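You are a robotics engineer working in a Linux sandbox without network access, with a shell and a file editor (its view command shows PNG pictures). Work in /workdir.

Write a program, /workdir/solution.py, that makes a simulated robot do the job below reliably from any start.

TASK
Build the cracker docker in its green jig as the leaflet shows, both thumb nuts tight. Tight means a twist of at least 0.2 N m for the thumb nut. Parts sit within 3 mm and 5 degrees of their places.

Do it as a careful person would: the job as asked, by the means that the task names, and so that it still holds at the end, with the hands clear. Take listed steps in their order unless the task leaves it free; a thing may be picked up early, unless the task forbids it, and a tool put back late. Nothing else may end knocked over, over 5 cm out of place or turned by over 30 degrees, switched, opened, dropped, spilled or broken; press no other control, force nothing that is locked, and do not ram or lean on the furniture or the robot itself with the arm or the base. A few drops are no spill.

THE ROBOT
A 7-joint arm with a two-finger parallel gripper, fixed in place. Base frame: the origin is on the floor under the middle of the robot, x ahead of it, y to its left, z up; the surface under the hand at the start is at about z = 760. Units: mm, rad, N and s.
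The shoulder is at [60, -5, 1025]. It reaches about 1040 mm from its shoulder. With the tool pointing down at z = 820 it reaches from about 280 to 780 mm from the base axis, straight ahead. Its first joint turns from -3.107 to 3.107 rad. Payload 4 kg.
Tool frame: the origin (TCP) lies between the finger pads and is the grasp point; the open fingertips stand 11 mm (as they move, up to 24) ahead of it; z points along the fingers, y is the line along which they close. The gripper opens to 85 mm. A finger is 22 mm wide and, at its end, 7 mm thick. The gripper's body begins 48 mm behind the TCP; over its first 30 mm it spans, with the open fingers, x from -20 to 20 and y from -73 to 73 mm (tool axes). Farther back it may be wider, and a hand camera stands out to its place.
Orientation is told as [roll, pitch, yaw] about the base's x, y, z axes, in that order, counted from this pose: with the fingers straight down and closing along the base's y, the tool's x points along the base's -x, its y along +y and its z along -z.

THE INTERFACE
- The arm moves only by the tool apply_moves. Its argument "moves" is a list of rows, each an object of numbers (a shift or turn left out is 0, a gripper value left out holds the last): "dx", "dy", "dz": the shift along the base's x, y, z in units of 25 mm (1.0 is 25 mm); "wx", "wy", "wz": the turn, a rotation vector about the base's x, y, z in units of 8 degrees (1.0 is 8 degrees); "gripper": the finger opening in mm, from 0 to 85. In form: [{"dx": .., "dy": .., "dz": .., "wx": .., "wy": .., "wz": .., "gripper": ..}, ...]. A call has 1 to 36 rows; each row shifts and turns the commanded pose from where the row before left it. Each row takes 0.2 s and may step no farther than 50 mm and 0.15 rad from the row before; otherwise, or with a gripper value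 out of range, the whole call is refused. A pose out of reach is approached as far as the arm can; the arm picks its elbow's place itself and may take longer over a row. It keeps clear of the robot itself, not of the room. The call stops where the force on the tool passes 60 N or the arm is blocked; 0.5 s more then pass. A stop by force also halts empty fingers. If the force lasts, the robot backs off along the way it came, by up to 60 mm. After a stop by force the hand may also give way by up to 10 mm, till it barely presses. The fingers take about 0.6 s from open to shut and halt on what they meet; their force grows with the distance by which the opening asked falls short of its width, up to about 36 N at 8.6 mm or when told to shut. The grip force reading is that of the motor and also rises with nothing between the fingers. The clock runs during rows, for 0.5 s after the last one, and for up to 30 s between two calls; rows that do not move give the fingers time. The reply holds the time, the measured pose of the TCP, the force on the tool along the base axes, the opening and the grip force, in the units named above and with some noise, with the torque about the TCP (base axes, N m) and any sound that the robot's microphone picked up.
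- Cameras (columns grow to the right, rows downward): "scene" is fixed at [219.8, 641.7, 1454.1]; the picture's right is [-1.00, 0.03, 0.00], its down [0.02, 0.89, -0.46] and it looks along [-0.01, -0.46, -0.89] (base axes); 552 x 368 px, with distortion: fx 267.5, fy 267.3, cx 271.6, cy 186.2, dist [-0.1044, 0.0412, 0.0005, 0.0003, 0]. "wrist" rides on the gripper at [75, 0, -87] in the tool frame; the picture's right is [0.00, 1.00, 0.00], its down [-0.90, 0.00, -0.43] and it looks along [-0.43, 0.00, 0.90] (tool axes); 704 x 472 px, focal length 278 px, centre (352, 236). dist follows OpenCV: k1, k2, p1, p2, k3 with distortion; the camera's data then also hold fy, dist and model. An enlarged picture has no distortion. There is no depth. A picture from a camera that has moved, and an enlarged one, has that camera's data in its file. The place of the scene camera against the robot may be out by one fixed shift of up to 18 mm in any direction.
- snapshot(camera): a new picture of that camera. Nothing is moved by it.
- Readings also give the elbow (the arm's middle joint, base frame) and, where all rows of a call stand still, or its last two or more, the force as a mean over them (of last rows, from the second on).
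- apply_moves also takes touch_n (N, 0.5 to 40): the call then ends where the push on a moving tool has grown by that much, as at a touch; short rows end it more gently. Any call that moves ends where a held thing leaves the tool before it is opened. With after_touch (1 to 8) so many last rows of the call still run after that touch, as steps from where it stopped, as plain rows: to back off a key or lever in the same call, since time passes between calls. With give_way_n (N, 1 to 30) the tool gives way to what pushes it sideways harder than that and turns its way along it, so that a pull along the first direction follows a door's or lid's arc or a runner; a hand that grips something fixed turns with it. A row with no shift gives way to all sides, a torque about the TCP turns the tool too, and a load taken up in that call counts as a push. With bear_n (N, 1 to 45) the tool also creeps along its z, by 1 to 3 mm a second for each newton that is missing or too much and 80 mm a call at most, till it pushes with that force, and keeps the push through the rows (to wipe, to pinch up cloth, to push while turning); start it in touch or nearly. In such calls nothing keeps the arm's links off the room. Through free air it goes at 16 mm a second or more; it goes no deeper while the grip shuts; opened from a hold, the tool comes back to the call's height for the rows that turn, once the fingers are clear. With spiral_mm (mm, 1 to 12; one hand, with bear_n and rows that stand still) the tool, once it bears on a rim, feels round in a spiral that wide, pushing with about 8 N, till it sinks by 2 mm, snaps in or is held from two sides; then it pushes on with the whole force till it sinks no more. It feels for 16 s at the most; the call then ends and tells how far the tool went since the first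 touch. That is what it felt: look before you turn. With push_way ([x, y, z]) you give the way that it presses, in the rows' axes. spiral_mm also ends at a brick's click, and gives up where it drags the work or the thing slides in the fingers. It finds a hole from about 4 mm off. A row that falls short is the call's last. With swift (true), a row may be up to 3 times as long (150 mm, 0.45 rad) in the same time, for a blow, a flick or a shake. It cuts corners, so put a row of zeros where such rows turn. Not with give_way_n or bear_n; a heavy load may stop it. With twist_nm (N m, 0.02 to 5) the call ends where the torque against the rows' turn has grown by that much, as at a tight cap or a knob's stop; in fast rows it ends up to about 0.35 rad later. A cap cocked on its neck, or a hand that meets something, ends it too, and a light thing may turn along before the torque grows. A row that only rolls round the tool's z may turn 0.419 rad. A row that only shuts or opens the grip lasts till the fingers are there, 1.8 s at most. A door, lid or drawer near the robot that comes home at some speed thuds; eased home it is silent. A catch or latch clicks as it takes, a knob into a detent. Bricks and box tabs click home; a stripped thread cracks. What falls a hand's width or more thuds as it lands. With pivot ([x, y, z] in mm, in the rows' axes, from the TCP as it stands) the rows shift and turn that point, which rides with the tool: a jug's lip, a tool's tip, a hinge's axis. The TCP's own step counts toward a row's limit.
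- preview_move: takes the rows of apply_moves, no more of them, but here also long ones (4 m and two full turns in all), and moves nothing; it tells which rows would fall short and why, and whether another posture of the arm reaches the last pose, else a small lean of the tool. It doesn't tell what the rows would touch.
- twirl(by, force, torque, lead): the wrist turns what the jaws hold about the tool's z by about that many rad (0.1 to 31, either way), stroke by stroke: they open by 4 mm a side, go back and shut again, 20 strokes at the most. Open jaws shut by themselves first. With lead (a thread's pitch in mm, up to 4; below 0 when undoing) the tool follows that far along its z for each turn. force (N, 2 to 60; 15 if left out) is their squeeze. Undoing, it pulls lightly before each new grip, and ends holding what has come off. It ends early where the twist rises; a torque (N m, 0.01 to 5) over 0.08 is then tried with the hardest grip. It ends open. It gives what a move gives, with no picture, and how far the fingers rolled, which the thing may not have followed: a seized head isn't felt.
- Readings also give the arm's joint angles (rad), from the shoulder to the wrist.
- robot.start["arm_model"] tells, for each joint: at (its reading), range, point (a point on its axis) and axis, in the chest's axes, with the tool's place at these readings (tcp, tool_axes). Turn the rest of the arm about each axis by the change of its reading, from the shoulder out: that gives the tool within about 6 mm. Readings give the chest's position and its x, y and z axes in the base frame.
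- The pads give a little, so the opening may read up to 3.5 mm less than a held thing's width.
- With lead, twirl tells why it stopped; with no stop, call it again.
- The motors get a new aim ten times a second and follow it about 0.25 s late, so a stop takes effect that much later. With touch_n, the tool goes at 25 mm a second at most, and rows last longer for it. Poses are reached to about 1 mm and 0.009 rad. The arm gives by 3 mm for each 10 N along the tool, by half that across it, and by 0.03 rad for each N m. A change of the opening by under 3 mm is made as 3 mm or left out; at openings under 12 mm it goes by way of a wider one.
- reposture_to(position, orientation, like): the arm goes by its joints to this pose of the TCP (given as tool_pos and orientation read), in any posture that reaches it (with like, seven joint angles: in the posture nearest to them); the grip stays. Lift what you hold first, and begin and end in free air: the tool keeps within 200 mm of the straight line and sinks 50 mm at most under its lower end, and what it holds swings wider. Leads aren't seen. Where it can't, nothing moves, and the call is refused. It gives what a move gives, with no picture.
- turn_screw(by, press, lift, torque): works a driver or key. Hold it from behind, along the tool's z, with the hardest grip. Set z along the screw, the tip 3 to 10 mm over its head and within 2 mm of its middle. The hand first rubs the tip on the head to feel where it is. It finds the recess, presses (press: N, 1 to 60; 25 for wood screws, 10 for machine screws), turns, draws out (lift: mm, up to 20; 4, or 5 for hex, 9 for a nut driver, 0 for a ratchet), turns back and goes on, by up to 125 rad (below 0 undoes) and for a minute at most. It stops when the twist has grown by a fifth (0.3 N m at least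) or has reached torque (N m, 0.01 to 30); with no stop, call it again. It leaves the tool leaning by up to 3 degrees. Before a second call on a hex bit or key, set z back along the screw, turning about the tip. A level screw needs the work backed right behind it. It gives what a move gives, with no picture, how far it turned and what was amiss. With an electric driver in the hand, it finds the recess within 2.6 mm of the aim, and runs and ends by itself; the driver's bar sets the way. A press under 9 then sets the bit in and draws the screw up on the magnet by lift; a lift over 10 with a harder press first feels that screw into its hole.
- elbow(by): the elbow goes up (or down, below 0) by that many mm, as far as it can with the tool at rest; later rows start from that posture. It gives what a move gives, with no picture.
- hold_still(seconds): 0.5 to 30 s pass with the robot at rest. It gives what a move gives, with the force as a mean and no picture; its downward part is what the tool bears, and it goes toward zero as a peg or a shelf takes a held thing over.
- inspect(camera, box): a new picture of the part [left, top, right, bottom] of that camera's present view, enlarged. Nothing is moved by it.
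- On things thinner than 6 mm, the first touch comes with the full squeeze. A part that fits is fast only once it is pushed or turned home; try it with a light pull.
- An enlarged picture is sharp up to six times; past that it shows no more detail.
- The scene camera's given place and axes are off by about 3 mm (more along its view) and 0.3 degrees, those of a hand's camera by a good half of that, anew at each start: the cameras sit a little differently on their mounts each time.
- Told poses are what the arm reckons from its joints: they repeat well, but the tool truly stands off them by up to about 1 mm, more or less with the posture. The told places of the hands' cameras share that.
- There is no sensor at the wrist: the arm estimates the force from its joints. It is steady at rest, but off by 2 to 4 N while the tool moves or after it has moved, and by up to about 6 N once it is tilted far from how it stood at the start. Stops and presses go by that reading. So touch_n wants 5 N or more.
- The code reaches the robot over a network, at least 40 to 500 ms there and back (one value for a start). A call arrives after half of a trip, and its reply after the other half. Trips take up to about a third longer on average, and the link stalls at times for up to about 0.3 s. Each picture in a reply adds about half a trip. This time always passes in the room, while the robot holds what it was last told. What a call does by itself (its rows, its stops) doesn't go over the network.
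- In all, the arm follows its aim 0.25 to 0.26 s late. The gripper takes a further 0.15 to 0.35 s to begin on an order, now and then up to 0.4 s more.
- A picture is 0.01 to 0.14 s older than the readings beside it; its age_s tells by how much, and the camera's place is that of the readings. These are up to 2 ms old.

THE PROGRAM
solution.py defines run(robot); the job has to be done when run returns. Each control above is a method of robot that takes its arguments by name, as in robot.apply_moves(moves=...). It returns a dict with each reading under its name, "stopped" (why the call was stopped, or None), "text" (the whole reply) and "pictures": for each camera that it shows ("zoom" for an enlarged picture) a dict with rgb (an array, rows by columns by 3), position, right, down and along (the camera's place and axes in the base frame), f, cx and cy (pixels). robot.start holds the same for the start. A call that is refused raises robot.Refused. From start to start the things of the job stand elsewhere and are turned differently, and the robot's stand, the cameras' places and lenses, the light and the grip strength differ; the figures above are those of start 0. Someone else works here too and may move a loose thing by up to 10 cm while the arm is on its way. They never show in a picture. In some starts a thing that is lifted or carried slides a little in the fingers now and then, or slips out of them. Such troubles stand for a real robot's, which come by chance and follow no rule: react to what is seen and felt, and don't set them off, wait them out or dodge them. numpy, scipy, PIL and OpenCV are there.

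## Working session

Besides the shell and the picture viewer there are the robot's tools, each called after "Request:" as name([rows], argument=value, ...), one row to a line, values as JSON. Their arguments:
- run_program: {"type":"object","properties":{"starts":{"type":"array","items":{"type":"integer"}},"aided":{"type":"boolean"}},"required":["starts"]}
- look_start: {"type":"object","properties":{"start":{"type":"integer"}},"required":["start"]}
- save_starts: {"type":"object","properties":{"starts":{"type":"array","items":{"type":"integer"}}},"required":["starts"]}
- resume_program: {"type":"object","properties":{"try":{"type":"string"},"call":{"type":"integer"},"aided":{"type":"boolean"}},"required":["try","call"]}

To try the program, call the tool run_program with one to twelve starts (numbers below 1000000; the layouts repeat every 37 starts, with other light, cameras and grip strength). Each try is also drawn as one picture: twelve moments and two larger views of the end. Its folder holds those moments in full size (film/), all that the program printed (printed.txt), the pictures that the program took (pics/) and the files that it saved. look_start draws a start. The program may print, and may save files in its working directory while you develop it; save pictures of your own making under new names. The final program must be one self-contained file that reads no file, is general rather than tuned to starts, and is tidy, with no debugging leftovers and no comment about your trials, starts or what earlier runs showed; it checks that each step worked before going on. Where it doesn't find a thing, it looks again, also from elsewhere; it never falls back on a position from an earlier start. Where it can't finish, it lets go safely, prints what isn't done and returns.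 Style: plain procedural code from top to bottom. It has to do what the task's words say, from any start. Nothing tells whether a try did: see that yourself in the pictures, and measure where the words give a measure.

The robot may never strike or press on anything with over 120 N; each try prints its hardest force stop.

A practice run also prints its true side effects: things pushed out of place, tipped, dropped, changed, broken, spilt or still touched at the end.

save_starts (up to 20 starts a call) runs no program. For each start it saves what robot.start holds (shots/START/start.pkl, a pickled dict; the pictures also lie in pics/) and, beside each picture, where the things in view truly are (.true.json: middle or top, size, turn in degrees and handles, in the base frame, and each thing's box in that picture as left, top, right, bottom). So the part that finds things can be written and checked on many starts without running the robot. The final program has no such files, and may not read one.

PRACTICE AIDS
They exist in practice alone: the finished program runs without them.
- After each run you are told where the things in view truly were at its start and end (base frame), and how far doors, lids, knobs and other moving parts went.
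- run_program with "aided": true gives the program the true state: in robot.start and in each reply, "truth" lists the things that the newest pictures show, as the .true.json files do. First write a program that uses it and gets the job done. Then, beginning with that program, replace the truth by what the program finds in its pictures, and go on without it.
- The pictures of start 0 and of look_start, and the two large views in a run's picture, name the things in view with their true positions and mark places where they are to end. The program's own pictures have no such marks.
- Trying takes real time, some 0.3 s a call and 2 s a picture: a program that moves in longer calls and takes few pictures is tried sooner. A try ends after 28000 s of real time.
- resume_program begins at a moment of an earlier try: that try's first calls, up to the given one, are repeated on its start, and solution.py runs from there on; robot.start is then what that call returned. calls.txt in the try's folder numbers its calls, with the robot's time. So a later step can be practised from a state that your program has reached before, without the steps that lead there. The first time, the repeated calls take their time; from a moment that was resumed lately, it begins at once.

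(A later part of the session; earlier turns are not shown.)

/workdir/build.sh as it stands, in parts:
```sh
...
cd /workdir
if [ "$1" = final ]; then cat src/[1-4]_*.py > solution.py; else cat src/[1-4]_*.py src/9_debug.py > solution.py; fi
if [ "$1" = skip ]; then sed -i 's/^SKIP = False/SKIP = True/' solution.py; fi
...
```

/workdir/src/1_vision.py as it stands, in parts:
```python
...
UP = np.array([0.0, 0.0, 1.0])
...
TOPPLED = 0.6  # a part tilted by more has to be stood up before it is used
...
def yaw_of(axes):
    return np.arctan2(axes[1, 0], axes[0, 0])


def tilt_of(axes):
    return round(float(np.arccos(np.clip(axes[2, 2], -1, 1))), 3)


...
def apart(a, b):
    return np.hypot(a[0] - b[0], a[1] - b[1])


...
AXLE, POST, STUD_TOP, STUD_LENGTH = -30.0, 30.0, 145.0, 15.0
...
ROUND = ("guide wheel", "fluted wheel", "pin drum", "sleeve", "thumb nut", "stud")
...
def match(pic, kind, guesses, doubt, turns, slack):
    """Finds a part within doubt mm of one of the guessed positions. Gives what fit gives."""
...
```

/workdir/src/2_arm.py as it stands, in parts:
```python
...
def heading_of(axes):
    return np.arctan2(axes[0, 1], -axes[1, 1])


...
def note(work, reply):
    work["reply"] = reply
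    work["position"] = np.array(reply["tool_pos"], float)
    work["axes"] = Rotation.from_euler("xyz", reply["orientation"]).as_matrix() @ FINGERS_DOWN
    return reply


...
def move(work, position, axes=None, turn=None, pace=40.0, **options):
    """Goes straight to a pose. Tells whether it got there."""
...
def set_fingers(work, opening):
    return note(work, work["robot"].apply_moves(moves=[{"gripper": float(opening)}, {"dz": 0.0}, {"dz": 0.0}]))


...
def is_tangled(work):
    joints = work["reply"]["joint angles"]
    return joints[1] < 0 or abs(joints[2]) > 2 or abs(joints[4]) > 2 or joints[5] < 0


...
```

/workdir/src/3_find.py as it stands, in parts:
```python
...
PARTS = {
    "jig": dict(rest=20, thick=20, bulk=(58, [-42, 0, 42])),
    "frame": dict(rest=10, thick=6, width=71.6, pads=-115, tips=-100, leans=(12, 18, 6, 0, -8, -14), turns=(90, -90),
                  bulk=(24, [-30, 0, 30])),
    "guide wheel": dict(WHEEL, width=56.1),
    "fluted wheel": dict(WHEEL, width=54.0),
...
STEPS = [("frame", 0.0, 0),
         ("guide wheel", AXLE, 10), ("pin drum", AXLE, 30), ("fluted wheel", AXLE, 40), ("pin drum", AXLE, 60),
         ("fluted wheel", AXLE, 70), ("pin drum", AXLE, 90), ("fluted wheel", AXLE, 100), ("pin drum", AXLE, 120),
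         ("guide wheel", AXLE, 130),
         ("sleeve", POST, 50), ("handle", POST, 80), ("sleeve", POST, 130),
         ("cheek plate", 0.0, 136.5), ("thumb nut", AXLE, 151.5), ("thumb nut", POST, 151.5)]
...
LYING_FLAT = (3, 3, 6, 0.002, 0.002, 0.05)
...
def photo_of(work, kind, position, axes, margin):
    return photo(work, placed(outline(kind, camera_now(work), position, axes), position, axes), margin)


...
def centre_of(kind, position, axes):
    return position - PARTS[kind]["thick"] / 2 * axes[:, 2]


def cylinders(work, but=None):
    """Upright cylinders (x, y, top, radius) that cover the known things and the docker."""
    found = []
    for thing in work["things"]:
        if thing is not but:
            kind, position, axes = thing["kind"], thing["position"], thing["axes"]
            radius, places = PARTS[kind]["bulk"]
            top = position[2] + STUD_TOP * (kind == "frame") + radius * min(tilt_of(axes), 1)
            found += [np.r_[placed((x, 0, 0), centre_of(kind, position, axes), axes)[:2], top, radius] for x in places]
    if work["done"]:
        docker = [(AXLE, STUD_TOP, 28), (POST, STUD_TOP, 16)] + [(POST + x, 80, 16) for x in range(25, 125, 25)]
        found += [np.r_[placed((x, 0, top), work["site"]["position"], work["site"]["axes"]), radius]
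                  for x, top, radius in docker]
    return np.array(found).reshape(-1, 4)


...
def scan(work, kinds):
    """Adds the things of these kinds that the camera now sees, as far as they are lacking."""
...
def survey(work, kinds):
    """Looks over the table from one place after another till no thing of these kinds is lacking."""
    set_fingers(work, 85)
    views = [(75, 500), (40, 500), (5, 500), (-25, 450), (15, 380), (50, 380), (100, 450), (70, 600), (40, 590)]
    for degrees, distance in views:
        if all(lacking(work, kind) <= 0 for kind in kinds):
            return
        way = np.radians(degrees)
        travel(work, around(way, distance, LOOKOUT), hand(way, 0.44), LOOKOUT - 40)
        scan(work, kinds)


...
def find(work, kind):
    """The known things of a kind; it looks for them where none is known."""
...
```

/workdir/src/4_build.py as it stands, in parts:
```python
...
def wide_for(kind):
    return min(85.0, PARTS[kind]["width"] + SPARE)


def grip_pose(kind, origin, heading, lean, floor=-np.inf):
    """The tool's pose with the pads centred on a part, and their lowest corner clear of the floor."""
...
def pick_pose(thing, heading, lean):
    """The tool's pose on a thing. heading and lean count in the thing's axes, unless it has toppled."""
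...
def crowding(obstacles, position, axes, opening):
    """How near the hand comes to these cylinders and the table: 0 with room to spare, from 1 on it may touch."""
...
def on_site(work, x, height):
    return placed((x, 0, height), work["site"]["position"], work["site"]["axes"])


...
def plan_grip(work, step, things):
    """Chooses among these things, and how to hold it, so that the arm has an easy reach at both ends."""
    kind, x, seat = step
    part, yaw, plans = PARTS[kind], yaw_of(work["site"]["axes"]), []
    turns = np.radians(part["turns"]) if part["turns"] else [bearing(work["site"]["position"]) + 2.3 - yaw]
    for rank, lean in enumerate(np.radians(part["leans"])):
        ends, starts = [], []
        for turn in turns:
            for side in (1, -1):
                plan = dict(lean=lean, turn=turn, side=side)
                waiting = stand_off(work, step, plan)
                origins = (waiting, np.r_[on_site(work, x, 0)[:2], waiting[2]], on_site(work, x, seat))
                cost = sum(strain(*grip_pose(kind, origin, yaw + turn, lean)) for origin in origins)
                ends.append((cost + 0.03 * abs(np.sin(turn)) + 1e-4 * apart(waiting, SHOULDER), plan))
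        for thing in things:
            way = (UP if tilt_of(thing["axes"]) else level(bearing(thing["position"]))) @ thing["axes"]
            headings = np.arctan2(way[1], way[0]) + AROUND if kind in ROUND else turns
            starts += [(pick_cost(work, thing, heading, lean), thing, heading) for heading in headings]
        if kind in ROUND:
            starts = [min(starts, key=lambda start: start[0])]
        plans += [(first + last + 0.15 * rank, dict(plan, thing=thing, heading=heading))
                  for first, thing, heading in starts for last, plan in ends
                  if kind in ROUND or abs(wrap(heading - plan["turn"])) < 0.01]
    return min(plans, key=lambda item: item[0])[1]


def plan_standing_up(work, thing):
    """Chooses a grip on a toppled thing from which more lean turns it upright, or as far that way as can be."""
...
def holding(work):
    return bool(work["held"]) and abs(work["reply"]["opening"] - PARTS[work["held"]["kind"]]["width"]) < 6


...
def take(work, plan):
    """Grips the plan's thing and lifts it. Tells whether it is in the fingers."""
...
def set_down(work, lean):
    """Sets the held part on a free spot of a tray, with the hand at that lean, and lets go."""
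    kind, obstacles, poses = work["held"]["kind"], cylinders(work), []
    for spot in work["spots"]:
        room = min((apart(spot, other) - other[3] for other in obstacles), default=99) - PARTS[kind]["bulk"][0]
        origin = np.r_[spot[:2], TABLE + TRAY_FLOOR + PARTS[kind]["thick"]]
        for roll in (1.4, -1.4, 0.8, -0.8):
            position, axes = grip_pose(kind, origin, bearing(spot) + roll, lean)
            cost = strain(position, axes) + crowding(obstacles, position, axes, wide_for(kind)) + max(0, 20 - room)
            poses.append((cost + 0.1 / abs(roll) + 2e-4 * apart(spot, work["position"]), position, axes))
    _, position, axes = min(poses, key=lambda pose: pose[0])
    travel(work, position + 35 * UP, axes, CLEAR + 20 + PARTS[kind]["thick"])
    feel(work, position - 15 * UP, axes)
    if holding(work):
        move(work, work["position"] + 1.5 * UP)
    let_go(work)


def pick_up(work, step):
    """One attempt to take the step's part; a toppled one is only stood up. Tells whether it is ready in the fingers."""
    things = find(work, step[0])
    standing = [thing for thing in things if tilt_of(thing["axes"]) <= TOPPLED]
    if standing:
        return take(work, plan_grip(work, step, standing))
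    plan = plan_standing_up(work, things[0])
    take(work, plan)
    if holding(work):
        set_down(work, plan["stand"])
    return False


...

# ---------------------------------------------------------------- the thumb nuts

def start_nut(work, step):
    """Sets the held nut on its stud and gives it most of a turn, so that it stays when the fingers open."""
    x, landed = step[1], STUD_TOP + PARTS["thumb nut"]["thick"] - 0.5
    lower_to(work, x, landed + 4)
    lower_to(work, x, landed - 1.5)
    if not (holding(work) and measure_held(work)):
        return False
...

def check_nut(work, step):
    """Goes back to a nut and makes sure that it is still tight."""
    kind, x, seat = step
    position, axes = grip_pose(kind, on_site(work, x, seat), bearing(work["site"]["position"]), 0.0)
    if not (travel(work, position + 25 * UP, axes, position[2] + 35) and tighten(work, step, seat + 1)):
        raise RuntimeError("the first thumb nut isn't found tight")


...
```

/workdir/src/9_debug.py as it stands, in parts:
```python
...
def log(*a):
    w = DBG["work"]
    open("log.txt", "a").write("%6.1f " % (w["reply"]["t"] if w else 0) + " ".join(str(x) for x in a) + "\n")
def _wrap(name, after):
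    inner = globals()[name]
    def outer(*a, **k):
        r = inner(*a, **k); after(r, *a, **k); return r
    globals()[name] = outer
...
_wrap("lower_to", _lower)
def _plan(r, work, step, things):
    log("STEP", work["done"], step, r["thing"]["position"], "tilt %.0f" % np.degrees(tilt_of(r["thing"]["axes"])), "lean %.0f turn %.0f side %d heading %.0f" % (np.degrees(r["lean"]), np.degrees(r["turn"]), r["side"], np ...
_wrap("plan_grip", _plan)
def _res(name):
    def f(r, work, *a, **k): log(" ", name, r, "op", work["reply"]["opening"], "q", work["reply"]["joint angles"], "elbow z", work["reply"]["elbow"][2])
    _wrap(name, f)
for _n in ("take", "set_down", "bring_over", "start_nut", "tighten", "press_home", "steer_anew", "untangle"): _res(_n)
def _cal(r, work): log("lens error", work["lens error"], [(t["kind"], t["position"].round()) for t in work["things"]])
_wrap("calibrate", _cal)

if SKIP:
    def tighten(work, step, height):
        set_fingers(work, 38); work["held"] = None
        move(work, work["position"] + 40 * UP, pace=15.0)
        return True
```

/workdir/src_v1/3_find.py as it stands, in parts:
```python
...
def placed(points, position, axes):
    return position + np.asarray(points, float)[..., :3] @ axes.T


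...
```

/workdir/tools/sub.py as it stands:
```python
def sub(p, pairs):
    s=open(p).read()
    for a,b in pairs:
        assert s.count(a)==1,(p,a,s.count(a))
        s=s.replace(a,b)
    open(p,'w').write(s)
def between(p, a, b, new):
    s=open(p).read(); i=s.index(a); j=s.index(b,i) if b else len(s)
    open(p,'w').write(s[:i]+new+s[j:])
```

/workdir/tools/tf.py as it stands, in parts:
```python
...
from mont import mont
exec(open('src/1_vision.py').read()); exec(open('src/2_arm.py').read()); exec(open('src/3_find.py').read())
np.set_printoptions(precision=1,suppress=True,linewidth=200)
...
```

```bash
cd /workdir && python - <<'E'
import sys; sys.path.insert(0,'tools')
from sub import sub, between
sub('src/2_arm.py',[('return joints[1] < 0 or abs(joints[2]) > 2','return abs(joints[2]) > 2')])
between('src/4_build.py','def tighten(work','def check_nut(','''def tighten(work, step, height):
    """Runs the nut whose top is about that high on its stud down till it is tight. Tells whether it is."""
    kind, x, seat = step
    nut, twists = on_site(work, x, height), list(TWISTS)
    set_fingers(work, wide_for(kind))
    work["held"] = None
    for _ in range(16):
        pic = photo_of(work, kind, nut, work["site"]["axes"], 8)
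        share, nut, _ = match(pic, kind, [nut, nut - 3 * UP], 5, [work["site"]["axes"]], LYING_FLAT)
        seen = share > 0.5 and apart(nut, on_site(work, x, 0)) < 4
        if not (seen and twists):
            break
        move(work, *grip_pose(kind, nut, heading_of(work["axes"]), 0.0), pace=5.0)
        by, torque, may_slip = twists[0]
        reply = note(work, work["robot"].twirl(by=by, force=20, torque=torque, lead=1.25))
        if may_slip or "torque asked" in (reply["stopped"] or ""):
            twists.pop(0)
    set_fingers(work, wide_for(kind))
    move(work, work["position"] + 40 * UP, pace=15.0)
    return seen and not twists and nut[2] < on_site(work, x, seat)[2] + 2.5


''')
sub('src/4_build.py',[
('''# ---------------------------------------------------------------- the thumb nuts

''','''# ---------------------------------------------------------------- the thumb nuts
# A nut is run down, then twisted hard in strokes that are short because a weak grip slips on it, then proved tight.
# Each twist: the most turn, the torque that ends it, and whether the pads may slip short of that torque.

TWISTS = [(31, 0.18, False)] + [(1.0, 0.4, True)] * 3 + [(1.5, 0.22, False)]


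'''),
('''def pick_up(work, step):
    """One attempt to take the step's part; a toppled one is only stood up. Tells whether it is ready in the fingers."""
    things = find(work, step[0])
    standing = [thing for thing in things if tilt_of(thing["axes"]) <= TOPPLED]
    if standing:
        return take(work, plan_grip(work, step, standing))
    plan = plan_standing_up(work, things[0])
    take(work, plan)
    if holding(work):
        set_down(work, plan["stand"])
    return False
''','''def in_the_way(work, plan):
    """The round parts that leave the fingers no room for this plan."""
    thing = plan["thing"]
    pose, opening = pick_pose(thing, plan["heading"], plan["lean"]), wide_for(thing["kind"])
    return [other for other in work["things"]
            if other is not thing and other["kind"] in ROUND and crowding(cover(other), *pose, opening) > 1.5]


def pick_up(work, step):
    """One attempt to take the step's part. Tells whether it is ready in the fingers.
    Where it has toppled it is only stood up; where a neighbour has stopped the fingers, that one is set aside."""
    plan = plan_grip(work, step, find(work, step[0]))
    neighbours = in_the_way(work, plan) if work["snags"] else []
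    if neighbours:
        work["snags"] = []
        plan = plan_grip(work, next(later for later in STEPS if later[0] == neighbours[0]["kind"]), neighbours[:1])
    elif "stand" not in plan:
        return take(work, plan)
    take(work, plan)
    if holding(work):
        set_down(work, plan.get("stand", plan["lean"]))
    return False
'''),
('''    kind, x, seat = step
    part, yaw, plans = PARTS[kind], yaw_of(work["site"]["axes"]), []
''','''    kind, x, seat = step
    standing = [thing for thing in things if tilt_of(thing["axes"]) <= TOPPLED]
    if not standing:
        return plan_standing_up(work, things[0])
    part, yaw, plans = PARTS[kind], yaw_of(work["site"]["axes"]), []
'''),
('''        for thing in things:
            way =''','''        for thing in standing:
            way ='''),
('''    kind, obstacles, poses = work["held"]["kind"], cylinders(work), []
''','''    kind, obstacles, poses = work["held"]["kind"], cylinders(work), []
'''),
])
sub('src/3_find.py',[
('''def cylinders(work, but=None):
    """Upright cylinders (x, y, top, radius) that cover the known things and the docker."""
    found = []
    for thing in work["things"]:
        if thing is not but:
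            kind, position, axes = thing["kind"], thing["position"], thing["axes"]
            radius, places = PARTS[kind]["bulk"]
            top = position[2] + STUD_TOP * (kind == "frame") + radius * min(tilt_of(axes), 1)
            found += [np.r_[placed((x, 0, 0), centre_of(kind, position, axes), axes)[:2], top, radius] for x in places]
''','''def cover(thing):
    """Upright cylinders (x, y, top, radius) that cover a thing."""
    kind, position, axes = thing["kind"], thing["position"], thing["axes"]
    radius, places = PARTS[kind]["bulk"]
    top = position[2] + STUD_TOP * (kind == "frame") + radius * min(tilt_of(axes), 1)
    return np.array([np.r_[placed((x, 0, 0), centre_of(kind, position, axes), axes)[:2], top, radius] for x in places])


def cylinders(work, but=None):
    """The cylinders that cover the known things and the docker."""
    found = [row for thing in work["things"] if thing is not but for row in cover(thing)]
'''),
('''    set_fingers(work, 85)
    scan(work, [kind])
''','''    set_fingers(work, 85)
    scan(work, list(PARTS))
'''),
])
sub('src/9_debug.py',[('''def _plan(r, work, step, things):
''','''def _plan(r, work, step, things):
    if "stand" in r: return
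'''),('''    _wrap(name, f)
''','''    _wrap(name, f)
def _way(r, work, plan): log("IN THE WAY", [(t["kind"], t["position"]) for t in r])
_wrap("in_the_way", _way)
def _set(r, work, opening):
    if opening == 0: log("  grip", work["reply"]["grasp_force"], work["reply"]["opening"])
_wrap("set_fingers", _set)
''')])
E
./build.sh; awk 'length>120' src/[1-4]*.py; grep -n "STEP\|DROP\|STAND\|take False\|TOUCH.*op [0-9]" runs/028_start70/log.txt | sed -n '/STEP 14/,$p' | cut -c1-160 | head -20
```

```text
1285 solution.py
236: 685.0 STEP 14 ('thumb nut', -30.0, 151.5) [521.2  25.9 775. ] tilt 0 lean 0 turn 232 side 1 heading 3 real 1090
257: 924.4 STEP 15 ('thumb nut', 30.0, 151.5) [471.6  74.6 775. ] tilt 0 lean 0 turn 232 side 1 heading 10 real 1792
262: 940.0   take False op 0.0 q [0.401, 0.545, 0.319, 1.908, -0.25, 0.73, 0.244] elbow z 1384.0
264: 946.9 STAND thumb nut [471.2  60.9 782.6] tilt 45 {'heading': -96, 'lean': 0, 'stand': 45} cost 0.04
269: 998.8   ! ['stopped in row 10: TOUCH; the commanded pose now lies on the'] [471.   65.  788.2] op 26.8 F [-2.1, 3.6, 1.8]
272:1013.3 STEP 15 ('thumb nut', 30.0, 151.5) [472.6  79.4 780.3] tilt 5 lean 0 turn 232 side 1 heading 96 real 1928
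```

Request:
run_program(starts=[60,68,72,37,39,41,42,43,44,45,46,47])

```text
start 60: the program ran to its end; ended at 1314 s after 469 calls; force stops 0; side effects: none; picture: runs/031_start60/film.png
truly, at the start (base frame, mm): docker jig middle [419.0, 313.0, 770.0], turned 168.0 degrees; docker frame middle [618.0, 234.0, 839.0], turned -45.0 degrees; guide wheel middle [70.0, 543.0, 778.0], turned -44.0 degrees; pin drum middle [129.0, 486.0, 774.0], turned -44.0 degrees; fluted wheel middle [188.0, 429.0, 778.0], turned -44.0 degrees; pin drum middle [246.0, 371.0, 774.0], turned -44.0 degrees; fluted wheel middle [202.0, 560.0, 778.0], turned -44.0 degrees; pin drum middle [143.0, 618.0, 774.0], turned -44.0 degrees; fluted wheel middle [542.0, 189.0, 778.0], turned -45.0 degrees; pin drum middle [260.0, 503.0, 774.0], turned -44.0 degrees; guide wheel middle [319.0, 446.0, 778.0], turned -44.0 degrees; spacer sleeve middle [479.0, 139.0, 789.0], turned -45.0 degrees; spacer sleeve middle [525.0, 94.0, 789.0], turned -45.0 degrees; docker handle middle [647.0, 84.0, 779.0], turned -45.0 degrees; cheek plate middle [731.0, 120.0, 776.0], turned -45.0 degrees; thumb nut middle [578.0, 41.0, 771.0], turned -45.0 degrees
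truly, at the end (base frame, mm): docker jig middle [419.0, 313.0, 770.0], turned 168.0 degrees; docker frame middle [423.0, 313.0, 849.0], turned 167.0 degrees; guide wheel middle [449.0, 307.0, 785.0], turned 74.0 degrees; pin drum middle [449.0, 307.0, 859.0], turned 61.0 degrees; fluted wheel middle [449.0, 307.0, 874.0], turned 109.0 degrees; pin drum middle [449.0, 307.0, 889.0], turned 147.0 degrees; fluted wheel middle [449.0, 307.0, 814.0], turned 87.0 degrees; pin drum middle [449.0, 307.0, 800.0], turned -20.0 degrees; fluted wheel middle [449.0, 307.0, 844.0], turned 61.0 degrees; pin drum middle [449.0, 307.0, 829.0], turned -5.0 degrees; guide wheel middle [449.0, 307.0, 904.0], turned 102.0 degrees; spacer sleeve middle [390.0, 320.0, 886.0], turned 100.0 degrees; spacer sleeve middle [390.0, 320.0, 805.0], turned 108.0 degrees; docker handle middle [339.0, 331.0, 843.0], turned 167.0 degrees; cheek plate middle [422.0, 312.0, 914.0], turned 167.0 degrees; thumb nut middle [390.0, 320.0, 924.0], turned 99.0 degrees
The docker is built and both thumb nuts are tight.

start 68: the program ran to its end; ended at 1279 s after 495 calls; force stops 0; side effects: none; picture: runs/031_start68/film.png
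truly, at the start (base frame, mm): docker jig middle [415.0, 405.0, 770.0], turned -60.0 degrees; docker frame middle [615.0, 314.0, 839.0], turned -47.0 degrees; guide wheel middle [60.0, 667.0, 778.0], turned -43.0 degrees; pin drum middle [119.0, 610.0, 774.0], turned -43.0 degrees; fluted wheel middle [179.0, 554.0, 778.0], turned -43.0 degrees; pin drum middle [239.0, 498.0, 774.0], turned -43.0 degrees; fluted wheel middle [191.0, 686.0, 778.0], turned -43.0 degrees; pin drum middle [131.0, 742.0, 774.0], turned -43.0 degrees; fluted wheel middle [538.0, 272.0, 778.0], turned -47.0 degrees; pin drum middle [250.0, 630.0, 774.0], turned -43.0 degrees; guide wheel middle [310.0, 574.0, 778.0], turned -43.0 degrees; spacer sleeve middle [472.0, 225.0, 789.0], turned -47.0 degrees; spacer sleeve middle [516.0, 177.0, 789.0], turned -47.0 degrees; docker handle middle [638.0, 163.0, 779.0], turned -47.0 degrees; cheek plate middle [724.0, 196.0, 776.0], turned -47.0 degrees; thumb nut middle [567.0, 122.0, 771.0], turned -47.0 degrees
truly, at the end (base frame, mm): docker jig middle [415.0, 405.0, 770.0], turned -60.0 degrees; docker frame middle [413.0, 408.0, 849.0], turned -60.0 degrees; guide wheel middle [400.0, 431.0, 785.0], turned -169.0 degrees; pin drum middle [400.0, 431.0, 859.0], turned 129.0 degrees; fluted wheel middle [400.0, 431.0, 844.0], turned -141.0 degrees; fluted wheel middle [400.0, 431.0, 814.0], turned 157.0 degrees; fluted wheel middle [400.0, 431.0, 874.0], turned 143.0 degrees; guide wheel middle [400.0, 431.0, 904.0], turned -133.0 degrees; spacer sleeve middle [430.0, 379.0, 885.0], turned 20.0 degrees; spacer sleeve middle [429.0, 380.0, 805.0], turned 42.0 degrees; docker handle middle [456.0, 333.0, 843.0], turned -60.0 degrees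; cheek plate middle [414.0, 407.0, 914.0], turned -61.0 degrees; thumb nut middle [400.0, 431.0, 924.0], turned 94.0 degrees; thumb nut middle [430.0, 379.0, 924.0], turned 99.0 degrees; sponge middle [537.0, 488.0, 776.0]; wheel tray middle [185.0, 620.0, 769.0], turned -43.0 degrees
The docker is built and both thumb nuts are tight.

start 72: the program ran to its end; ended at 1289 s after 458 calls; force stops 0; side effects: none; picture: runs/031_start72/film.png
truly, at the start (base frame, mm): docker jig middle [390.0, 457.0, 770.0], turned 31.0 degrees; docker frame middle [656.0, 336.0, 839.0], turned -45.0 degrees; guide wheel middle [65.0, 716.0, 778.0], turned -46.0 degrees; pin drum middle [122.0, 657.0, 774.0], turned -46.0 degrees; fluted wheel middle [179.0, 598.0, 778.0], turned -46.0 degrees; pin drum middle [236.0, 539.0, 774.0], turned -46.0 degrees; fluted wheel middle [196.0, 730.0, 778.0], turned -46.0 degrees; pin drum middle [139.0, 788.0, 774.0], turned -46.0 degrees; fluted wheel middle [580.0, 292.0, 778.0], turned -45.0 degrees; pin drum middle [253.0, 671.0, 774.0], turned -46.0 degrees; guide wheel middle [310.0, 612.0, 778.0], turned -46.0 degrees; spacer sleeve middle [516.0, 243.0, 789.0], turned -45.0 degrees; spacer sleeve middle [562.0, 196.0, 789.0], turned -45.0 degrees; docker handle middle [684.0, 186.0, 779.0], turned -45.0 degrees; cheek plate middle [769.0, 222.0, 776.0], turned -45.0 degrees; thumb nut middle [615.0, 143.0, 771.0], turned -45.0 degrees
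truly, at the end (base frame, mm): docker jig middle [390.0, 457.0, 770.0], turned 31.0 degrees; docker frame middle [387.0, 456.0, 849.0], turned 31.0 degrees; guide wheel middle [364.0, 442.0, 785.0], turned -105.0 degrees; pin drum middle [363.0, 442.0, 859.0], turned -119.0 degrees; fluted wheel middle [363.0, 442.0, 844.0], turned -54.0 degrees; fluted wheel middle [363.0, 442.0, 814.0], turned -115.0 degrees; fluted wheel middle [363.0, 442.0, 874.0], turned -85.0 degrees; guide wheel middle [363.0, 442.0, 904.0], turned -63.0 degrees; spacer sleeve middle [415.0, 472.0, 805.0], turned -44.0 degrees; spacer sleeve middle [415.0, 473.0, 885.0], turned -37.0 degrees; docker handle middle [461.0, 500.0, 843.0], turned 31.0 degrees; cheek plate middle [387.0, 455.0, 914.0], turned 31.0 degrees; thumb nut middle [364.0, 442.0, 924.0], turned 98.0 degrees; thumb nut middle [415.0, 473.0, 924.0], turned 106.0 degrees; sponge middle [537.0, 559.0, 776.0]; wheel tray middle [188.0, 664.0, 769.0], turned -46.0 degrees
The docker is built and both thumb nuts are tight.

start 37: the program ran to its end; ended at 1359 s after 484 calls; force stops 0; side effects: none; picture: runs/031_start37/film.png
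truly, at the start (base frame, mm): docker jig middle [467.0, 382.0, 770.0], turned -45.0 degrees; docker frame middle [653.0, 269.0, 839.0], turned -45.0 degrees; guide wheel middle [87.0, 618.0, 778.0], turned -45.0 degrees; pin drum middle [144.0, 560.0, 774.0], turned -45.0 degrees; fluted wheel middle [202.0, 502.0, 778.0], turned -45.0 degrees; pin drum middle [260.0, 444.0, 774.0], turned -45.0 degrees; fluted wheel middle [218.0, 634.0, 778.0], turned -45.0 degrees; pin drum middle [160.0, 692.0, 774.0], turned -45.0 degrees; fluted wheel middle [578.0, 224.0, 778.0], turned -45.0 degrees; pin drum middle [276.0, 575.0, 774.0], turned -45.0 degrees; guide wheel middle [334.0, 517.0, 778.0], turned -45.0 degrees; spacer sleeve middle [514.0, 175.0, 789.0], turned -45.0 degrees; spacer sleeve middle [560.0, 129.0, 789.0], turned -45.0 degrees; docker handle middle [682.0, 120.0, 779.0], turned -45.0 degrees; cheek plate middle [766.0, 156.0, 776.0], turned -45.0 degrees; thumb nut middle [613.0, 76.0, 771.0], turned -45.0 degrees
truly, at the end (base frame, mm): docker jig middle [467.0, 382.0, 770.0], turned -45.0 degrees; docker frame middle [464.0, 384.0, 849.0], turned -45.0 degrees; guide wheel middle [446.0, 404.0, 785.0], turned -140.0 degrees; pin drum middle [445.0, 404.0, 859.0], turned -131.0 degrees; fluted wheel middle [446.0, 404.0, 874.0], turned -124.0 degrees; pin drum middle [446.0, 404.0, 889.0], turned -117.0 degrees; fluted wheel middle [446.0, 404.0, 814.0], turned -125.0 degrees; pin drum middle [446.0, 404.0, 800.0], turned -155.0 degrees; fluted wheel middle [446.0, 403.0, 844.0], turned -154.0 degrees; pin drum middle [446.0, 404.0, 829.0], turned -119.0 degrees; guide wheel middle [445.0, 404.0, 904.0], turned -114.0 degrees; spacer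 sleeve middle [488.0, 361.0, 885.0], turned -113.0 degrees; spacer sleeve middle [487.0, 361.0, 805.0], turned -112.0 degrees; docker handle middle [525.0, 323.0, 843.0], turned -45.0 degrees; cheek plate middle [465.0, 384.0, 914.0], turned -46.0 degrees; thumb nut middle [488.0, 361.0, 924.0], turned 98.0 degrees
The docker is built and both thumb nuts are tight.

start 39: the program ran to its end; ended at 1236 s after 460 calls; force stops 0; side effects: none; picture: runs/031_start39/film.png
truly, at the start (base frame, mm): docker jig middle [455.0, 397.0, 770.0], turned -127.0 degrees; docker frame middle [689.0, 304.0, 839.0], turned -45.0 degrees; guide wheel middle [148.0, 669.0, 778.0], turned -51.0 degrees; pin drum middle [200.0, 605.0, 774.0], turned -51.0 degrees; fluted wheel middle [252.0, 542.0, 778.0], turned -51.0 degrees; pin drum middle [303.0, 478.0, 774.0], turned -51.0 degrees; fluted wheel middle [281.0, 671.0, 778.0], turned -51.0 degrees; pin drum middle [229.0, 734.0, 774.0], turned -51.0 degrees; fluted wheel middle [613.0, 260.0, 778.0], turned -45.0 degrees; pin drum middle [332.0, 607.0, 774.0], turned -51.0 degrees; guide wheel middle [384.0, 543.0, 778.0], turned -51.0 degrees; spacer sleeve middle [549.0, 210.0, 789.0], turned -45.0 degrees; spacer sleeve middle [595.0, 164.0, 789.0], turned -45.0 degrees; docker handle middle [718.0, 155.0, 779.0], turned -45.0 degrees; cheek plate middle [802.0, 191.0, 776.0], turned -45.0 degrees; thumb nut middle [648.0, 111.0, 771.0], turned -45.0 degrees
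truly, at the end (base frame, mm): docker jig middle [455.0, 397.0, 770.0], turned -128.0 degrees; docker frame middle [457.0, 399.0, 849.0], turned -128.0 degrees; guide wheel middle [474.0, 421.0, 785.0], turned 155.0 degrees; pin drum middle [473.0, 421.0, 859.0], turned -177.0 degrees; fluted wheel middle [473.0, 421.0, 874.0], turned -150.0 degrees; pin drum middle [473.0, 421.0, 889.0], turned -142.0 degrees; fluted wheel middle [474.0, 420.0, 814.0], turned 169.0 degrees; pin drum middle [473.0, 420.0, 800.0], turned 157.0 degrees; fluted wheel middle [474.0, 421.0, 844.0], turned -177.0 degrees; pin drum middle [473.0, 421.0, 829.0], turned 154.0 degrees; guide wheel middle [473.0, 421.0, 904.0], turned -158.0 degrees; spacer sleeve middle [437.0, 374.0, 805.0], turned -32.0 degrees; spacer sleeve middle [436.0, 373.0, 885.0], turned -16.0 degrees; docker handle middle [404.0, 332.0, 843.0], turned -128.0 degrees; cheek plate middle [457.0, 399.0, 914.0], turned -128.0 degrees; thumb nut middle [436.0, 373.0, 924.0], turned 93.0 degrees
The docker is built and both thumb nuts are tight.

start 41: the program ran to its end; ended at 1297 s after 496 calls; force stops 0; side effects: none; picture: runs/031_start41/film.png
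truly, at the start (base frame, mm): docker jig middle [421.0, 301.0, 770.0], turned -98.0 degrees; docker frame middle [618.0, 233.0, 839.0], turned -45.0 degrees; guide wheel middle [53.0, 610.0, 778.0], turned -47.0 degrees; pin drum middle [109.0, 550.0, 774.0], turned -47.0 degrees; fluted wheel middle [165.0, 490.0, 778.0], turned -47.0 degrees; pin drum middle [221.0, 430.0, 774.0], turned -47.0 degrees; fluted wheel middle [185.0, 621.0, 778.0], turned -47.0 degrees; pin drum middle [130.0, 681.0, 774.0], turned -47.0 degrees; fluted wheel middle [542.0, 189.0, 778.0], turned -45.0 degrees; pin drum middle [241.0, 561.0, 774.0], turned -47.0 degrees; guide wheel middle [297.0, 501.0, 778.0], turned -47.0 degrees; spacer sleeve middle [479.0, 139.0, 789.0], turned -45.0 degrees; spacer sleeve middle [525.0, 93.0, 789.0], turned -45.0 degrees; docker handle middle [647.0, 84.0, 779.0], turned -45.0 degrees; cheek plate middle [731.0, 120.0, 776.0], turned -45.0 degrees; thumb nut middle [578.0, 40.0, 771.0], turned -45.0 degrees
truly, at the end (base frame, mm): docker jig middle [421.0, 301.0, 770.0], turned -98.0 degrees; docker frame middle [422.0, 304.0, 849.0], turned -99.0 degrees; guide wheel middle [425.0, 330.0, 785.0], turned 180.0 degrees; pin drum middle [425.0, 331.0, 859.0], turned -171.0 degrees; fluted wheel middle [425.0, 331.0, 874.0], turned -163.0 degrees; fluted wheel middle [426.0, 330.0, 814.0], turned -164.0 degrees; fluted wheel middle [426.0, 331.0, 844.0], turned 174.0 degrees; guide wheel middle [425.0, 330.0, 904.0], turned -150.0 degrees; spacer sleeve middle [417.0, 271.0, 885.0], turned 15.0 degrees; docker handle middle [409.0, 219.0, 843.0], turned -99.0 degrees; cheek plate middle [421.0, 304.0, 914.0], turned -99.0 degrees; thumb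 nut middle [426.0, 330.0, 924.0], turned 92.0 degrees; thumb nut middle [417.0, 271.0, 924.0], turned 100.0 degrees; sponge middle [537.0, 417.0, 776.0]; docker tray middle [615.0, 120.0, 769.0], turned -45.0 degrees; wheel tray middle [175.0, 556.0, 769.0], turned -47.0 degrees
The docker is built and both thumb nuts are tight.

start 42: the program ran to its end; ended at 1339 s after 494 calls; force stops 0; side effects: none; picture: runs/031_start42/film.png
truly, at the start (base frame, mm): docker jig middle [650.0, 90.0, 770.0], turned -90.0 degrees; docker frame middle [703.0, -145.0, 839.0], turned -89.0 degrees; guide wheel middle [532.0, 526.0, 778.0], turned -89.0 degrees; pin drum middle [533.0, 444.0, 774.0], turned -89.0 degrees; fluted wheel middle [534.0, 362.0, 778.0], turned -89.0 degrees; pin drum middle [536.0, 280.0, 774.0], turned -89.0 degrees; fluted wheel middle [637.0, 445.0, 778.0], turned -89.0 degrees; pin drum middle [636.0, 527.0, 774.0], turned -89.0 degrees; fluted wheel middle [617.0, -125.0, 778.0], turned -89.0 degrees; pin drum middle [638.0, 363.0, 774.0], turned -89.0 degrees; guide wheel middle [640.0, 281.0, 778.0], turned -89.0 degrees; spacer sleeve middle [537.0, -116.0, 789.0], turned -89.0 degrees; spacer sleeve middle [538.0, -181.0, 789.0], turned -89.0 degrees; docker handle middle [620.0, -273.0, 779.0], turned -89.0 degrees; cheek plate middle [705.0, -305.0, 776.0], turned -89.0 degrees; thumb nut middle [540.0, -256.0, 771.0], turned -89.0 degrees
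truly, at the end (base frame, mm): docker jig middle [650.0, 90.0, 770.0], turned -90.0 degrees; docker frame middle [650.0, 93.0, 849.0], turned -90.0 degrees; guide wheel middle [650.0, 120.0, 785.0], turned 153.0 degrees; pin drum middle [650.0, 121.0, 859.0], turned 178.0 degrees; fluted wheel middle [650.0, 121.0, 844.0], turned -176.0 degrees; pin drum middle [650.0, 121.0, 889.0], turned -168.0 degrees; fluted wheel middle [650.0, 121.0, 814.0], turned 143.0 degrees; pin drum middle [650.0, 120.0, 800.0], turned 120.0 degrees; fluted wheel middle [650.0, 121.0, 874.0], turned 154.0 degrees; pin drum middle [650.0, 121.0, 829.0], turned 168.0 degrees; guide wheel middle [650.0, 121.0, 904.0], turned -164.0 degrees; spacer sleeve middle [650.0, 60.0, 885.0], turned 16.0 degrees; spacer sleeve middle [650.0, 61.0, 805.0], turned 10.0 degrees; docker handle middle [649.0, 7.0, 843.0], turned -90.0 degrees; cheek plate middle [650.0, 93.0, 914.0], turned -91.0 degrees; thumb nut middle [650.0, 60.0, 924.0], turned 53.0 degrees
The docker is built and both thumb nuts are tight.

start 43: the program ran to its end; ended at 1320 s after 462 calls; force stops 0; side effects: none; picture: runs/031_start43/film.png
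truly, at the start (base frame, mm): docker jig middle [431.0, 417.0, 770.0], turned -45.0 degrees; docker frame middle [618.0, 304.0, 839.0], turned -45.0 degrees; guide wheel middle [43.0, 658.0, 778.0], turned -37.0 degrees; pin drum middle [109.0, 608.0, 774.0], turned -37.0 degrees; fluted wheel middle [174.0, 559.0, 778.0], turned -37.0 degrees; pin drum middle [239.0, 509.0, 774.0], turned -37.0 degrees; fluted wheel middle [172.0, 691.0, 778.0], turned -37.0 degrees; pin drum middle [106.0, 741.0, 774.0], turned -37.0 degrees; fluted wheel middle [542.0, 260.0, 778.0], turned -45.0 degrees; pin drum middle [237.0, 642.0, 774.0], turned -37.0 degrees; guide wheel middle [302.0, 592.0, 778.0], turned -37.0 degrees; spacer sleeve middle [479.0, 210.0, 789.0], turned -45.0 degrees; spacer sleeve middle [525.0, 164.0, 789.0], turned -45.0 degrees; docker handle middle [647.0, 155.0, 779.0], turned -45.0 degrees; cheek plate middle [731.0, 191.0, 776.0], turned -45.0 degrees; thumb nut middle [578.0, 111.0, 771.0], turned -45.0 degrees
truly, at the end (base frame, mm): docker jig middle [431.0, 417.0, 770.0], turned -45.0 degrees; docker frame middle [429.0, 420.0, 849.0], turned -46.0 degrees; guide wheel middle [409.0, 439.0, 785.0], turned -134.0 degrees; pin drum middle [410.0, 439.0, 859.0], turned -129.0 degrees; fluted wheel middle [410.0, 439.0, 844.0], turned 159.0 degrees; fluted wheel middle [410.0, 439.0, 814.0], turned -144.0 degrees; fluted wheel middle [410.0, 439.0, 874.0], turned -158.0 degrees; pin drum middle [410.0, 440.0, 829.0], turned -177.0 degrees; guide wheel middle [410.0, 440.0, 904.0], turned -112.0 degrees; spacer sleeve middle [452.0, 396.0, 805.0], turned -118.0 degrees; spacer sleeve middle [452.0, 396.0, 885.0], turned -117.0 degrees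; docker handle middle [489.0, 358.0, 843.0], turned -46.0 degrees; cheek plate middle [429.0, 419.0, 914.0], turned -46.0 degrees; thumb nut middle [452.0, 396.0, 924.0], turned 92.0 degrees; thumb nut middle [410.0, 439.0, 924.0], turned 97.0 degrees; sponge middle [537.0, 488.0, 776.0]
The docker is built and both thumb nuts are tight.

start 44: the program ran to its end; ended at 1305 s after 471 calls; force stops 0; side effects: none; picture: runs/031_start44/film.png
truly, at the start (base frame, mm): docker jig middle [305.0, 426.0, 770.0], turned -57.0 degrees; docker frame middle [512.0, 339.0, 839.0], turned -45.0 degrees; guide wheel middle [-40.0, 665.0, 778.0], turned -39.0 degrees; pin drum middle [24.0, 614.0, 774.0], turned -39.0 degrees; fluted wheel middle [88.0, 563.0, 778.0], turned -39.0 degrees; pin drum middle [152.0, 512.0, 774.0], turned -39.0 degrees; fluted wheel middle [89.0, 696.0, 778.0], turned -39.0 degrees; pin drum middle [25.0, 747.0, 774.0], turned -39.0 degrees; fluted wheel middle [436.0, 295.0, 778.0], turned -45.0 degrees; pin drum middle [153.0, 644.0, 774.0], turned -39.0 degrees; guide wheel middle [217.0, 593.0, 778.0], turned -39.0 degrees; spacer sleeve middle [373.0, 245.0, 789.0], turned -45.0 degrees; spacer sleeve middle [419.0, 199.0, 789.0], turned -45.0 degrees; docker handle middle [541.0, 190.0, 779.0], turned -45.0 degrees; cheek plate middle [625.0, 226.0, 776.0], turned -45.0 degrees; thumb nut middle [472.0, 146.0, 771.0], turned -45.0 degrees
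truly, at the end (base frame, mm): docker jig middle [305.0, 426.0, 770.0], turned -57.0 degrees; docker frame middle [304.0, 428.0, 849.0], turned -57.0 degrees; guide wheel middle [289.0, 450.0, 785.0], turned -170.0 degrees; pin drum middle [289.0, 450.0, 859.0], turned -149.0 degrees; fluted wheel middle [289.0, 450.0, 844.0], turned -142.0 degrees; fluted wheel middle [289.0, 451.0, 814.0], turned 158.0 degrees; fluted wheel middle [289.0, 450.0, 874.0], turned 139.0 degrees; guide wheel middle [289.0, 450.0, 904.0], turned -130.0 degrees; spacer sleeve middle [322.0, 400.0, 886.0], turned 43.0 degrees; spacer sleeve middle [322.0, 400.0, 805.0], turned 57.0 degrees; docker handle middle [351.0, 356.0, 843.0], turned -57.0 degrees; cheek plate middle [303.0, 428.0, 914.0], turned -57.0 degrees; thumb nut middle [322.0, 400.0, 924.0], turned 129.0 degrees; thumb nut middle [289.0, 451.0, 924.0], turned 102.0 degrees; sponge middle [431.0, 523.0, 776.0]; wheel tray middle [89.0, 629.0, 769.0], turned -39.0 degrees
The docker is built and both thumb nuts are tight.

start 45: the program ran to its end; ended at 1309 s after 463 calls; force stops 0; side effects: none; picture: runs/031_start45/film.png
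truly, at the start (base frame, mm): docker jig middle [431.0, 417.0, 770.0], turned -45.0 degrees; docker frame middle [618.0, 304.0, 839.0], turned -45.0 degrees; guide wheel middle [50.0, 688.0, 778.0], turned -51.0 degrees; pin drum middle [101.0, 624.0, 774.0], turned -51.0 degrees; fluted wheel middle [153.0, 560.0, 778.0], turned -51.0 degrees; pin drum middle [204.0, 496.0, 774.0], turned -51.0 degrees; fluted wheel middle [182.0, 689.0, 778.0], turned -51.0 degrees; pin drum middle [131.0, 753.0, 774.0], turned -51.0 degrees; fluted wheel middle [542.0, 260.0, 778.0], turned -45.0 degrees; pin drum middle [234.0, 625.0, 774.0], turned -51.0 degrees; guide wheel middle [285.0, 561.0, 778.0], turned -51.0 degrees; spacer sleeve middle [479.0, 210.0, 789.0], turned -45.0 degrees; spacer sleeve middle [525.0, 164.0, 789.0], turned -45.0 degrees; docker handle middle [647.0, 155.0, 779.0], turned -45.0 degrees; cheek plate middle [731.0, 191.0, 776.0], turned -45.0 degrees; thumb nut middle [578.0, 111.0, 771.0], turned -45.0 degrees
truly, at the end (base frame, mm): docker jig middle [431.0, 417.0, 770.0], turned -45.0 degrees; docker frame middle [429.0, 420.0, 849.0], turned -45.0 degrees; guide wheel middle [410.0, 440.0, 785.0], turned 145.0 degrees; pin drum middle [410.0, 440.0, 859.0], turned -144.0 degrees; fluted wheel middle [410.0, 440.0, 844.0], turned -137.0 degrees; pin drum middle [410.0, 440.0, 889.0], turned -129.0 degrees; fluted wheel middle [410.0, 439.0, 814.0], turned -155.0 degrees; pin drum middle [410.0, 440.0, 800.0], turned 176.0 degrees; fluted wheel middle [410.0, 440.0, 874.0], turned -158.0 degrees; pin drum middle [410.0, 439.0, 829.0], turned -130.0 degrees; guide wheel middle [410.0, 440.0, 904.0], turned -123.0 degrees; spacer sleeve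 middle [452.0, 397.0, 805.0], turned 64.0 degrees; spacer sleeve middle [452.0, 396.0, 885.0], turned 65.0 degrees; docker handle middle [490.0, 359.0, 843.0], turned -45.0 degrees; cheek plate middle [428.0, 420.0, 914.0], turned -46.0 degrees; thumb nut middle [410.0, 439.0, 924.0], turned 91.0 degrees
The docker is built and both thumb nuts are tight.

start 46: the program ran to its end; ended at 1265 s after 475 calls; force stops 0; side effects: none; picture: runs/031_start46/film.png
truly, at the start (base frame, mm): docker jig middle [502.0, 417.0, 770.0], turned -45.0 degrees; docker frame middle [686.0, 312.0, 839.0], turned -47.0 degrees; guide wheel middle [119.0, 637.0, 778.0], turned -44.0 degrees; pin drum middle [178.0, 581.0, 774.0], turned -44.0 degrees; fluted wheel middle [237.0, 524.0, 778.0], turned -44.0 degrees; pin drum middle [297.0, 468.0, 774.0], turned -44.0 degrees; fluted wheel middle [250.0, 656.0, 778.0], turned -44.0 degrees; pin drum middle [190.0, 713.0, 774.0], turned -44.0 degrees; fluted wheel middle [609.0, 271.0, 778.0], turned -47.0 degrees; pin drum middle [309.0, 600.0, 774.0], turned -44.0 degrees; guide wheel middle [368.0, 543.0, 778.0], turned -44.0 degrees; spacer sleeve middle [544.0, 223.0, 789.0], turned -47.0 degrees; spacer sleeve middle [588.0, 176.0, 789.0], turned -47.0 degrees; docker handle middle [710.0, 162.0, 779.0], turned -47.0 degrees; cheek plate middle [795.0, 195.0, 776.0], turned -47.0 degrees; thumb nut middle [639.0, 121.0, 771.0], turned -47.0 degrees
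truly, at the end (base frame, mm): docker jig middle [502.0, 417.0, 770.0], turned -45.0 degrees; docker frame middle [500.0, 419.0, 849.0], turned -45.0 degrees; guide wheel middle [480.0, 439.0, 785.0], turned -133.0 degrees; pin drum middle [480.0, 439.0, 859.0], turned -126.0 degrees; fluted wheel middle [481.0, 438.0, 874.0], turned 161.0 degrees; pin drum middle [480.0, 438.0, 889.0], turned -113.0 degrees; fluted wheel middle [480.0, 438.0, 814.0], turned -142.0 degrees; pin drum middle [481.0, 438.0, 800.0], turned 171.0 degrees; fluted wheel middle [481.0, 438.0, 844.0], turned -158.0 degrees; pin drum middle [481.0, 439.0, 829.0], turned -116.0 degrees; guide wheel middle [481.0, 438.0, 904.0], turned -110.0 degrees; spacer sleeve middle [523.0, 396.0, 805.0], turned -121.0 degrees; spacer sleeve middle [523.0, 396.0, 885.0], turned -113.0 degrees; docker handle middle [561.0, 359.0, 843.0], turned -45.0 degrees; cheek plate middle [499.0, 420.0, 914.0], turned -45.0 degrees; thumb nut middle [481.0, 439.0, 924.0], turned 82.0 degrees
The docker is built and both thumb nuts are tight.

start 47: the program ran to its end; ended at 1334 s after 482 calls; force stops 0; side effects: none; picture: runs/031_start47/film.png
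truly, at the start (base frame, mm): docker jig middle [356.0, 419.0, 770.0], turned 27.0 degrees; docker frame middle [590.0, 333.0, 839.0], turned -44.0 degrees; guide wheel middle [5.0, 678.0, 778.0], turned -44.0 degrees; pin drum middle [64.0, 621.0, 774.0], turned -44.0 degrees; fluted wheel middle [123.0, 563.0, 778.0], turned -44.0 degrees; pin drum middle [181.0, 506.0, 774.0], turned -44.0 degrees; fluted wheel middle [137.0, 695.0, 778.0], turned -44.0 degrees; pin drum middle [78.0, 752.0, 774.0], turned -44.0 degrees; fluted wheel middle [515.0, 287.0, 778.0], turned -44.0 degrees; pin drum middle [195.0, 638.0, 774.0], turned -44.0 degrees; guide wheel middle [254.0, 580.0, 778.0], turned -44.0 degrees; spacer sleeve middle [453.0, 236.0, 789.0], turned -44.0 degrees; spacer sleeve middle [500.0, 191.0, 789.0], turned -44.0 degrees; docker handle middle [623.0, 185.0, 779.0], turned -44.0 degrees; cheek plate middle [706.0, 223.0, 776.0], turned -44.0 degrees; thumb nut middle [554.0, 139.0, 771.0], turned -44.0 degrees
truly, at the end (base frame, mm): docker jig middle [356.0, 419.0, 770.0], turned 27.0 degrees; docker frame middle [353.0, 418.0, 849.0], turned 27.0 degrees; guide wheel middle [329.0, 405.0, 904.0], turned -143.0 degrees; docker handle middle [430.0, 456.0, 843.0], turned 27.0 degrees; cheek plate middle [353.0, 418.0, 914.0], turned 26.0 degrees; thumb nut middle [382.0, 433.0, 924.0], turned 92.0 degrees; thumb nut middle [328.0, 406.0, 924.0], turned 101.0 degrees; sponge middle [502.0, 523.0, 776.0]; wheel tray middle [130.0, 629.0, 769.0], turned -44.0 degrees; docker tray middle [590.0, 220.0, 769.0], turned -44.0 degrees
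The docker is built and both thumb nuts are tight.
```

```bash
cd /workdir; for s in 60 68 72 37 39 41 42 43 44 45 46 47; do echo -n "== $s grip $(grep ' grip ' runs/031_start$s/log.txt | head -1 | awk '{print $3}') fails $(grep -c 'take False' runs/031_start$s/log.txt) unt $(grep -c untangle runs/031_start$s/log.txt): "; grep "fingers rolled" runs/031_start$s/log.txt | sed -E "s/.*rolled: ([0-9]*\.[0-9])[0-9]*'(, '([^']*)')?\].*/\1\3/; s/the twist at the wrist rose to the torque asked for/T/" | tr '\n' ' '; echo; done; grep "STEP 1[45]" runs/031_start44/log.txt;  awk '/STEP 11/{f=1} /STEP 13/{f=0} f' runs/031_start72/log.txt | grep -v "  m[0-9]\|lower" | cut -c1-150
```

```text
== 60 grip 24.1 fails 1 unt 0: 13.7 15.7 3.8T 0.9 0.9 0.9 0.0T 13.9 12.5 6.9T 0.9 0.9 0.9 0.0T 0.0T 0.9 0.9 0.9 0.0T 
== 68 grip 20.9 fails 1 unt 0: 13.4 15.7 4.1T 0.9 0.9 0.9 0.0T 13.7 15.7 3.3T 0.9 0.9 0.9 0.0T 0.3T 0.9 0.9 0.9 0.5T 
== 72 grip 24.6 fails 0 unt 0: 13.6 15.7 3.8T 0.9 0.0T 0.9 0.0T 13.2 15.7 4.2T 0.9 0.9 0.9 0.0T 0.0T 0.9 0.9 0.9 0.3T 
== 37 grip 30.3 fails 0 unt 0: 13.4 15.7 4.2T 0.7T 0.9 0.7T 0.0T 13.6 15.7 3.8T 0.9 0.0T 0.9 0.0T 0.0T 0.9 0.1T 0.9 0.0T 
== 39 grip 24.4 fails 0 unt 0: 13.4 15.5 4.2T 0.9 0.9 0.9 0.0T 13.6 15.7 4.0T 0.9 0.9 0.9 0.0T 0.0T 0.9 0.9 0.9 0.0T 
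== 41 grip 38.7 fails 1 unt 0: 13.7 12.5 6.9T 0.9 0.0T 0.0T 0.0T 14.1 12.5 6.5T 0.0T 0.0T 0.6T 0.0T 0.2T 0.0T 0.9 0.1T 0.0T 
== 42 grip 23.4 fails 1 unt 0: 13.2 15.7 4.2T 0.9 0.9 0.9 0.0T 13.4 15.7 3.8T 0.9 0.9 0.9 0.3T 0.0T 0.9 0.9 0.9 0.0T 
== 43 grip 42.3 fails 0 unt 0: 13.4 15.7 4.2T 0.4T 0.0T 0.0T 0.0T 13.6 15.7 3.8T 0.0T 0.0T 0.0T 0.0T 0.0T 0.1T 0.0T 0.0T 0.0T 
== 44 grip 41.4 fails 1 unt 0: 13.7 12.5 7.1T 0.0T 0.0T 0.0T 0.0T 13.9 12.5 6.5T 0.0T 0.0T 0.0T 0.0T 0.0T 0.9 0.0T 0.0T 0.0T 
== 45 grip 37.1 fails 0 unt 0: 13.4 15.7 3.8T 0.3T 0.0T 0.9 0.0T 13.6 12.5 6.9T 0.9 0.0T 0.0T 0.0T 0.0T 0.9 0.0T 0.9 0.0T 
== 46 grip 42.2 fails 1 unt 0: 16.4 15.7 1.2T 0.0T 0.0T 0.0T 0.0T 16.4 15.7 1.2T 0.0T 0.0T 0.0T 0.0T 0.0T 0.0T 0.0T 0.0T 0.0T 
== 47 grip 43.1 fails 0 unt 0: 13.7 12.5 6.9T 0.0T 0.0T 0.0T 0.0T 13.6 15.7 3.8T 0.5T 0.0T 0.0T 0.0T 0.0T 0.1T 0.0T 0.0T 0.0T 
 641.2 STEP 14 ('thumb nut', -30.0, 151.5) [523.4  98.3 775. ] tilt 0 lean 0 turn 248 side 1 heading 12 real 936
 923.8 STEP 15 ('thumb nut', 30.0, 151.5) [473.9 148.2 775. ] tilt 0 lean 0 turn 248 side 1 heading 20 real 1907
 938.0 STEP 15 ('thumb nut', 30.0, 151.5) [538.7  72.8 779. ] tilt 0 lean 0 turn 248 side 1 heading 9 real 1924
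 510.8 STEP 11 ('handle', 30.0, 80) [650.2 223.3 790. ] tilt 0 lean 0 turn 0 side -1 heading 0 real 780
 526.7   grip 24.6 29.9
 529.5   take True op 29.9 q [0.333, 0.922, -0.066, 1.018, 0.061, 1.204, -1.19] elbow z 1278.9
 539.1   bring_over True op 29.9 q [0.759, 0.759, -0.384, 0.998, 0.271, 1.419, -0.543] elbow z 1332.2
 566.5   press_home True op 42.5 q [0.761, 0.761, -0.375, 0.988, 0.257, 1.429, -0.532] elbow z 1331.0
 566.5 STEP 12 ('sleeve', 30.0, 130) [564.7 194.6 810. ] tilt 0 lean 0 turn 0 side -1 heading 21 real 859
 581.9   grip 24.3 21.6
 584.6   take True op 21.6 q [0.187, 0.73, -0.328, 1.41, 0.257, 1.042, -0.201] elbow z 1339.9
 594.1   bring_over True op 21.6 q [0.754, 0.756, -0.401, 0.962, 0.272, 1.463, -0.538] elbow z 1333.0
```

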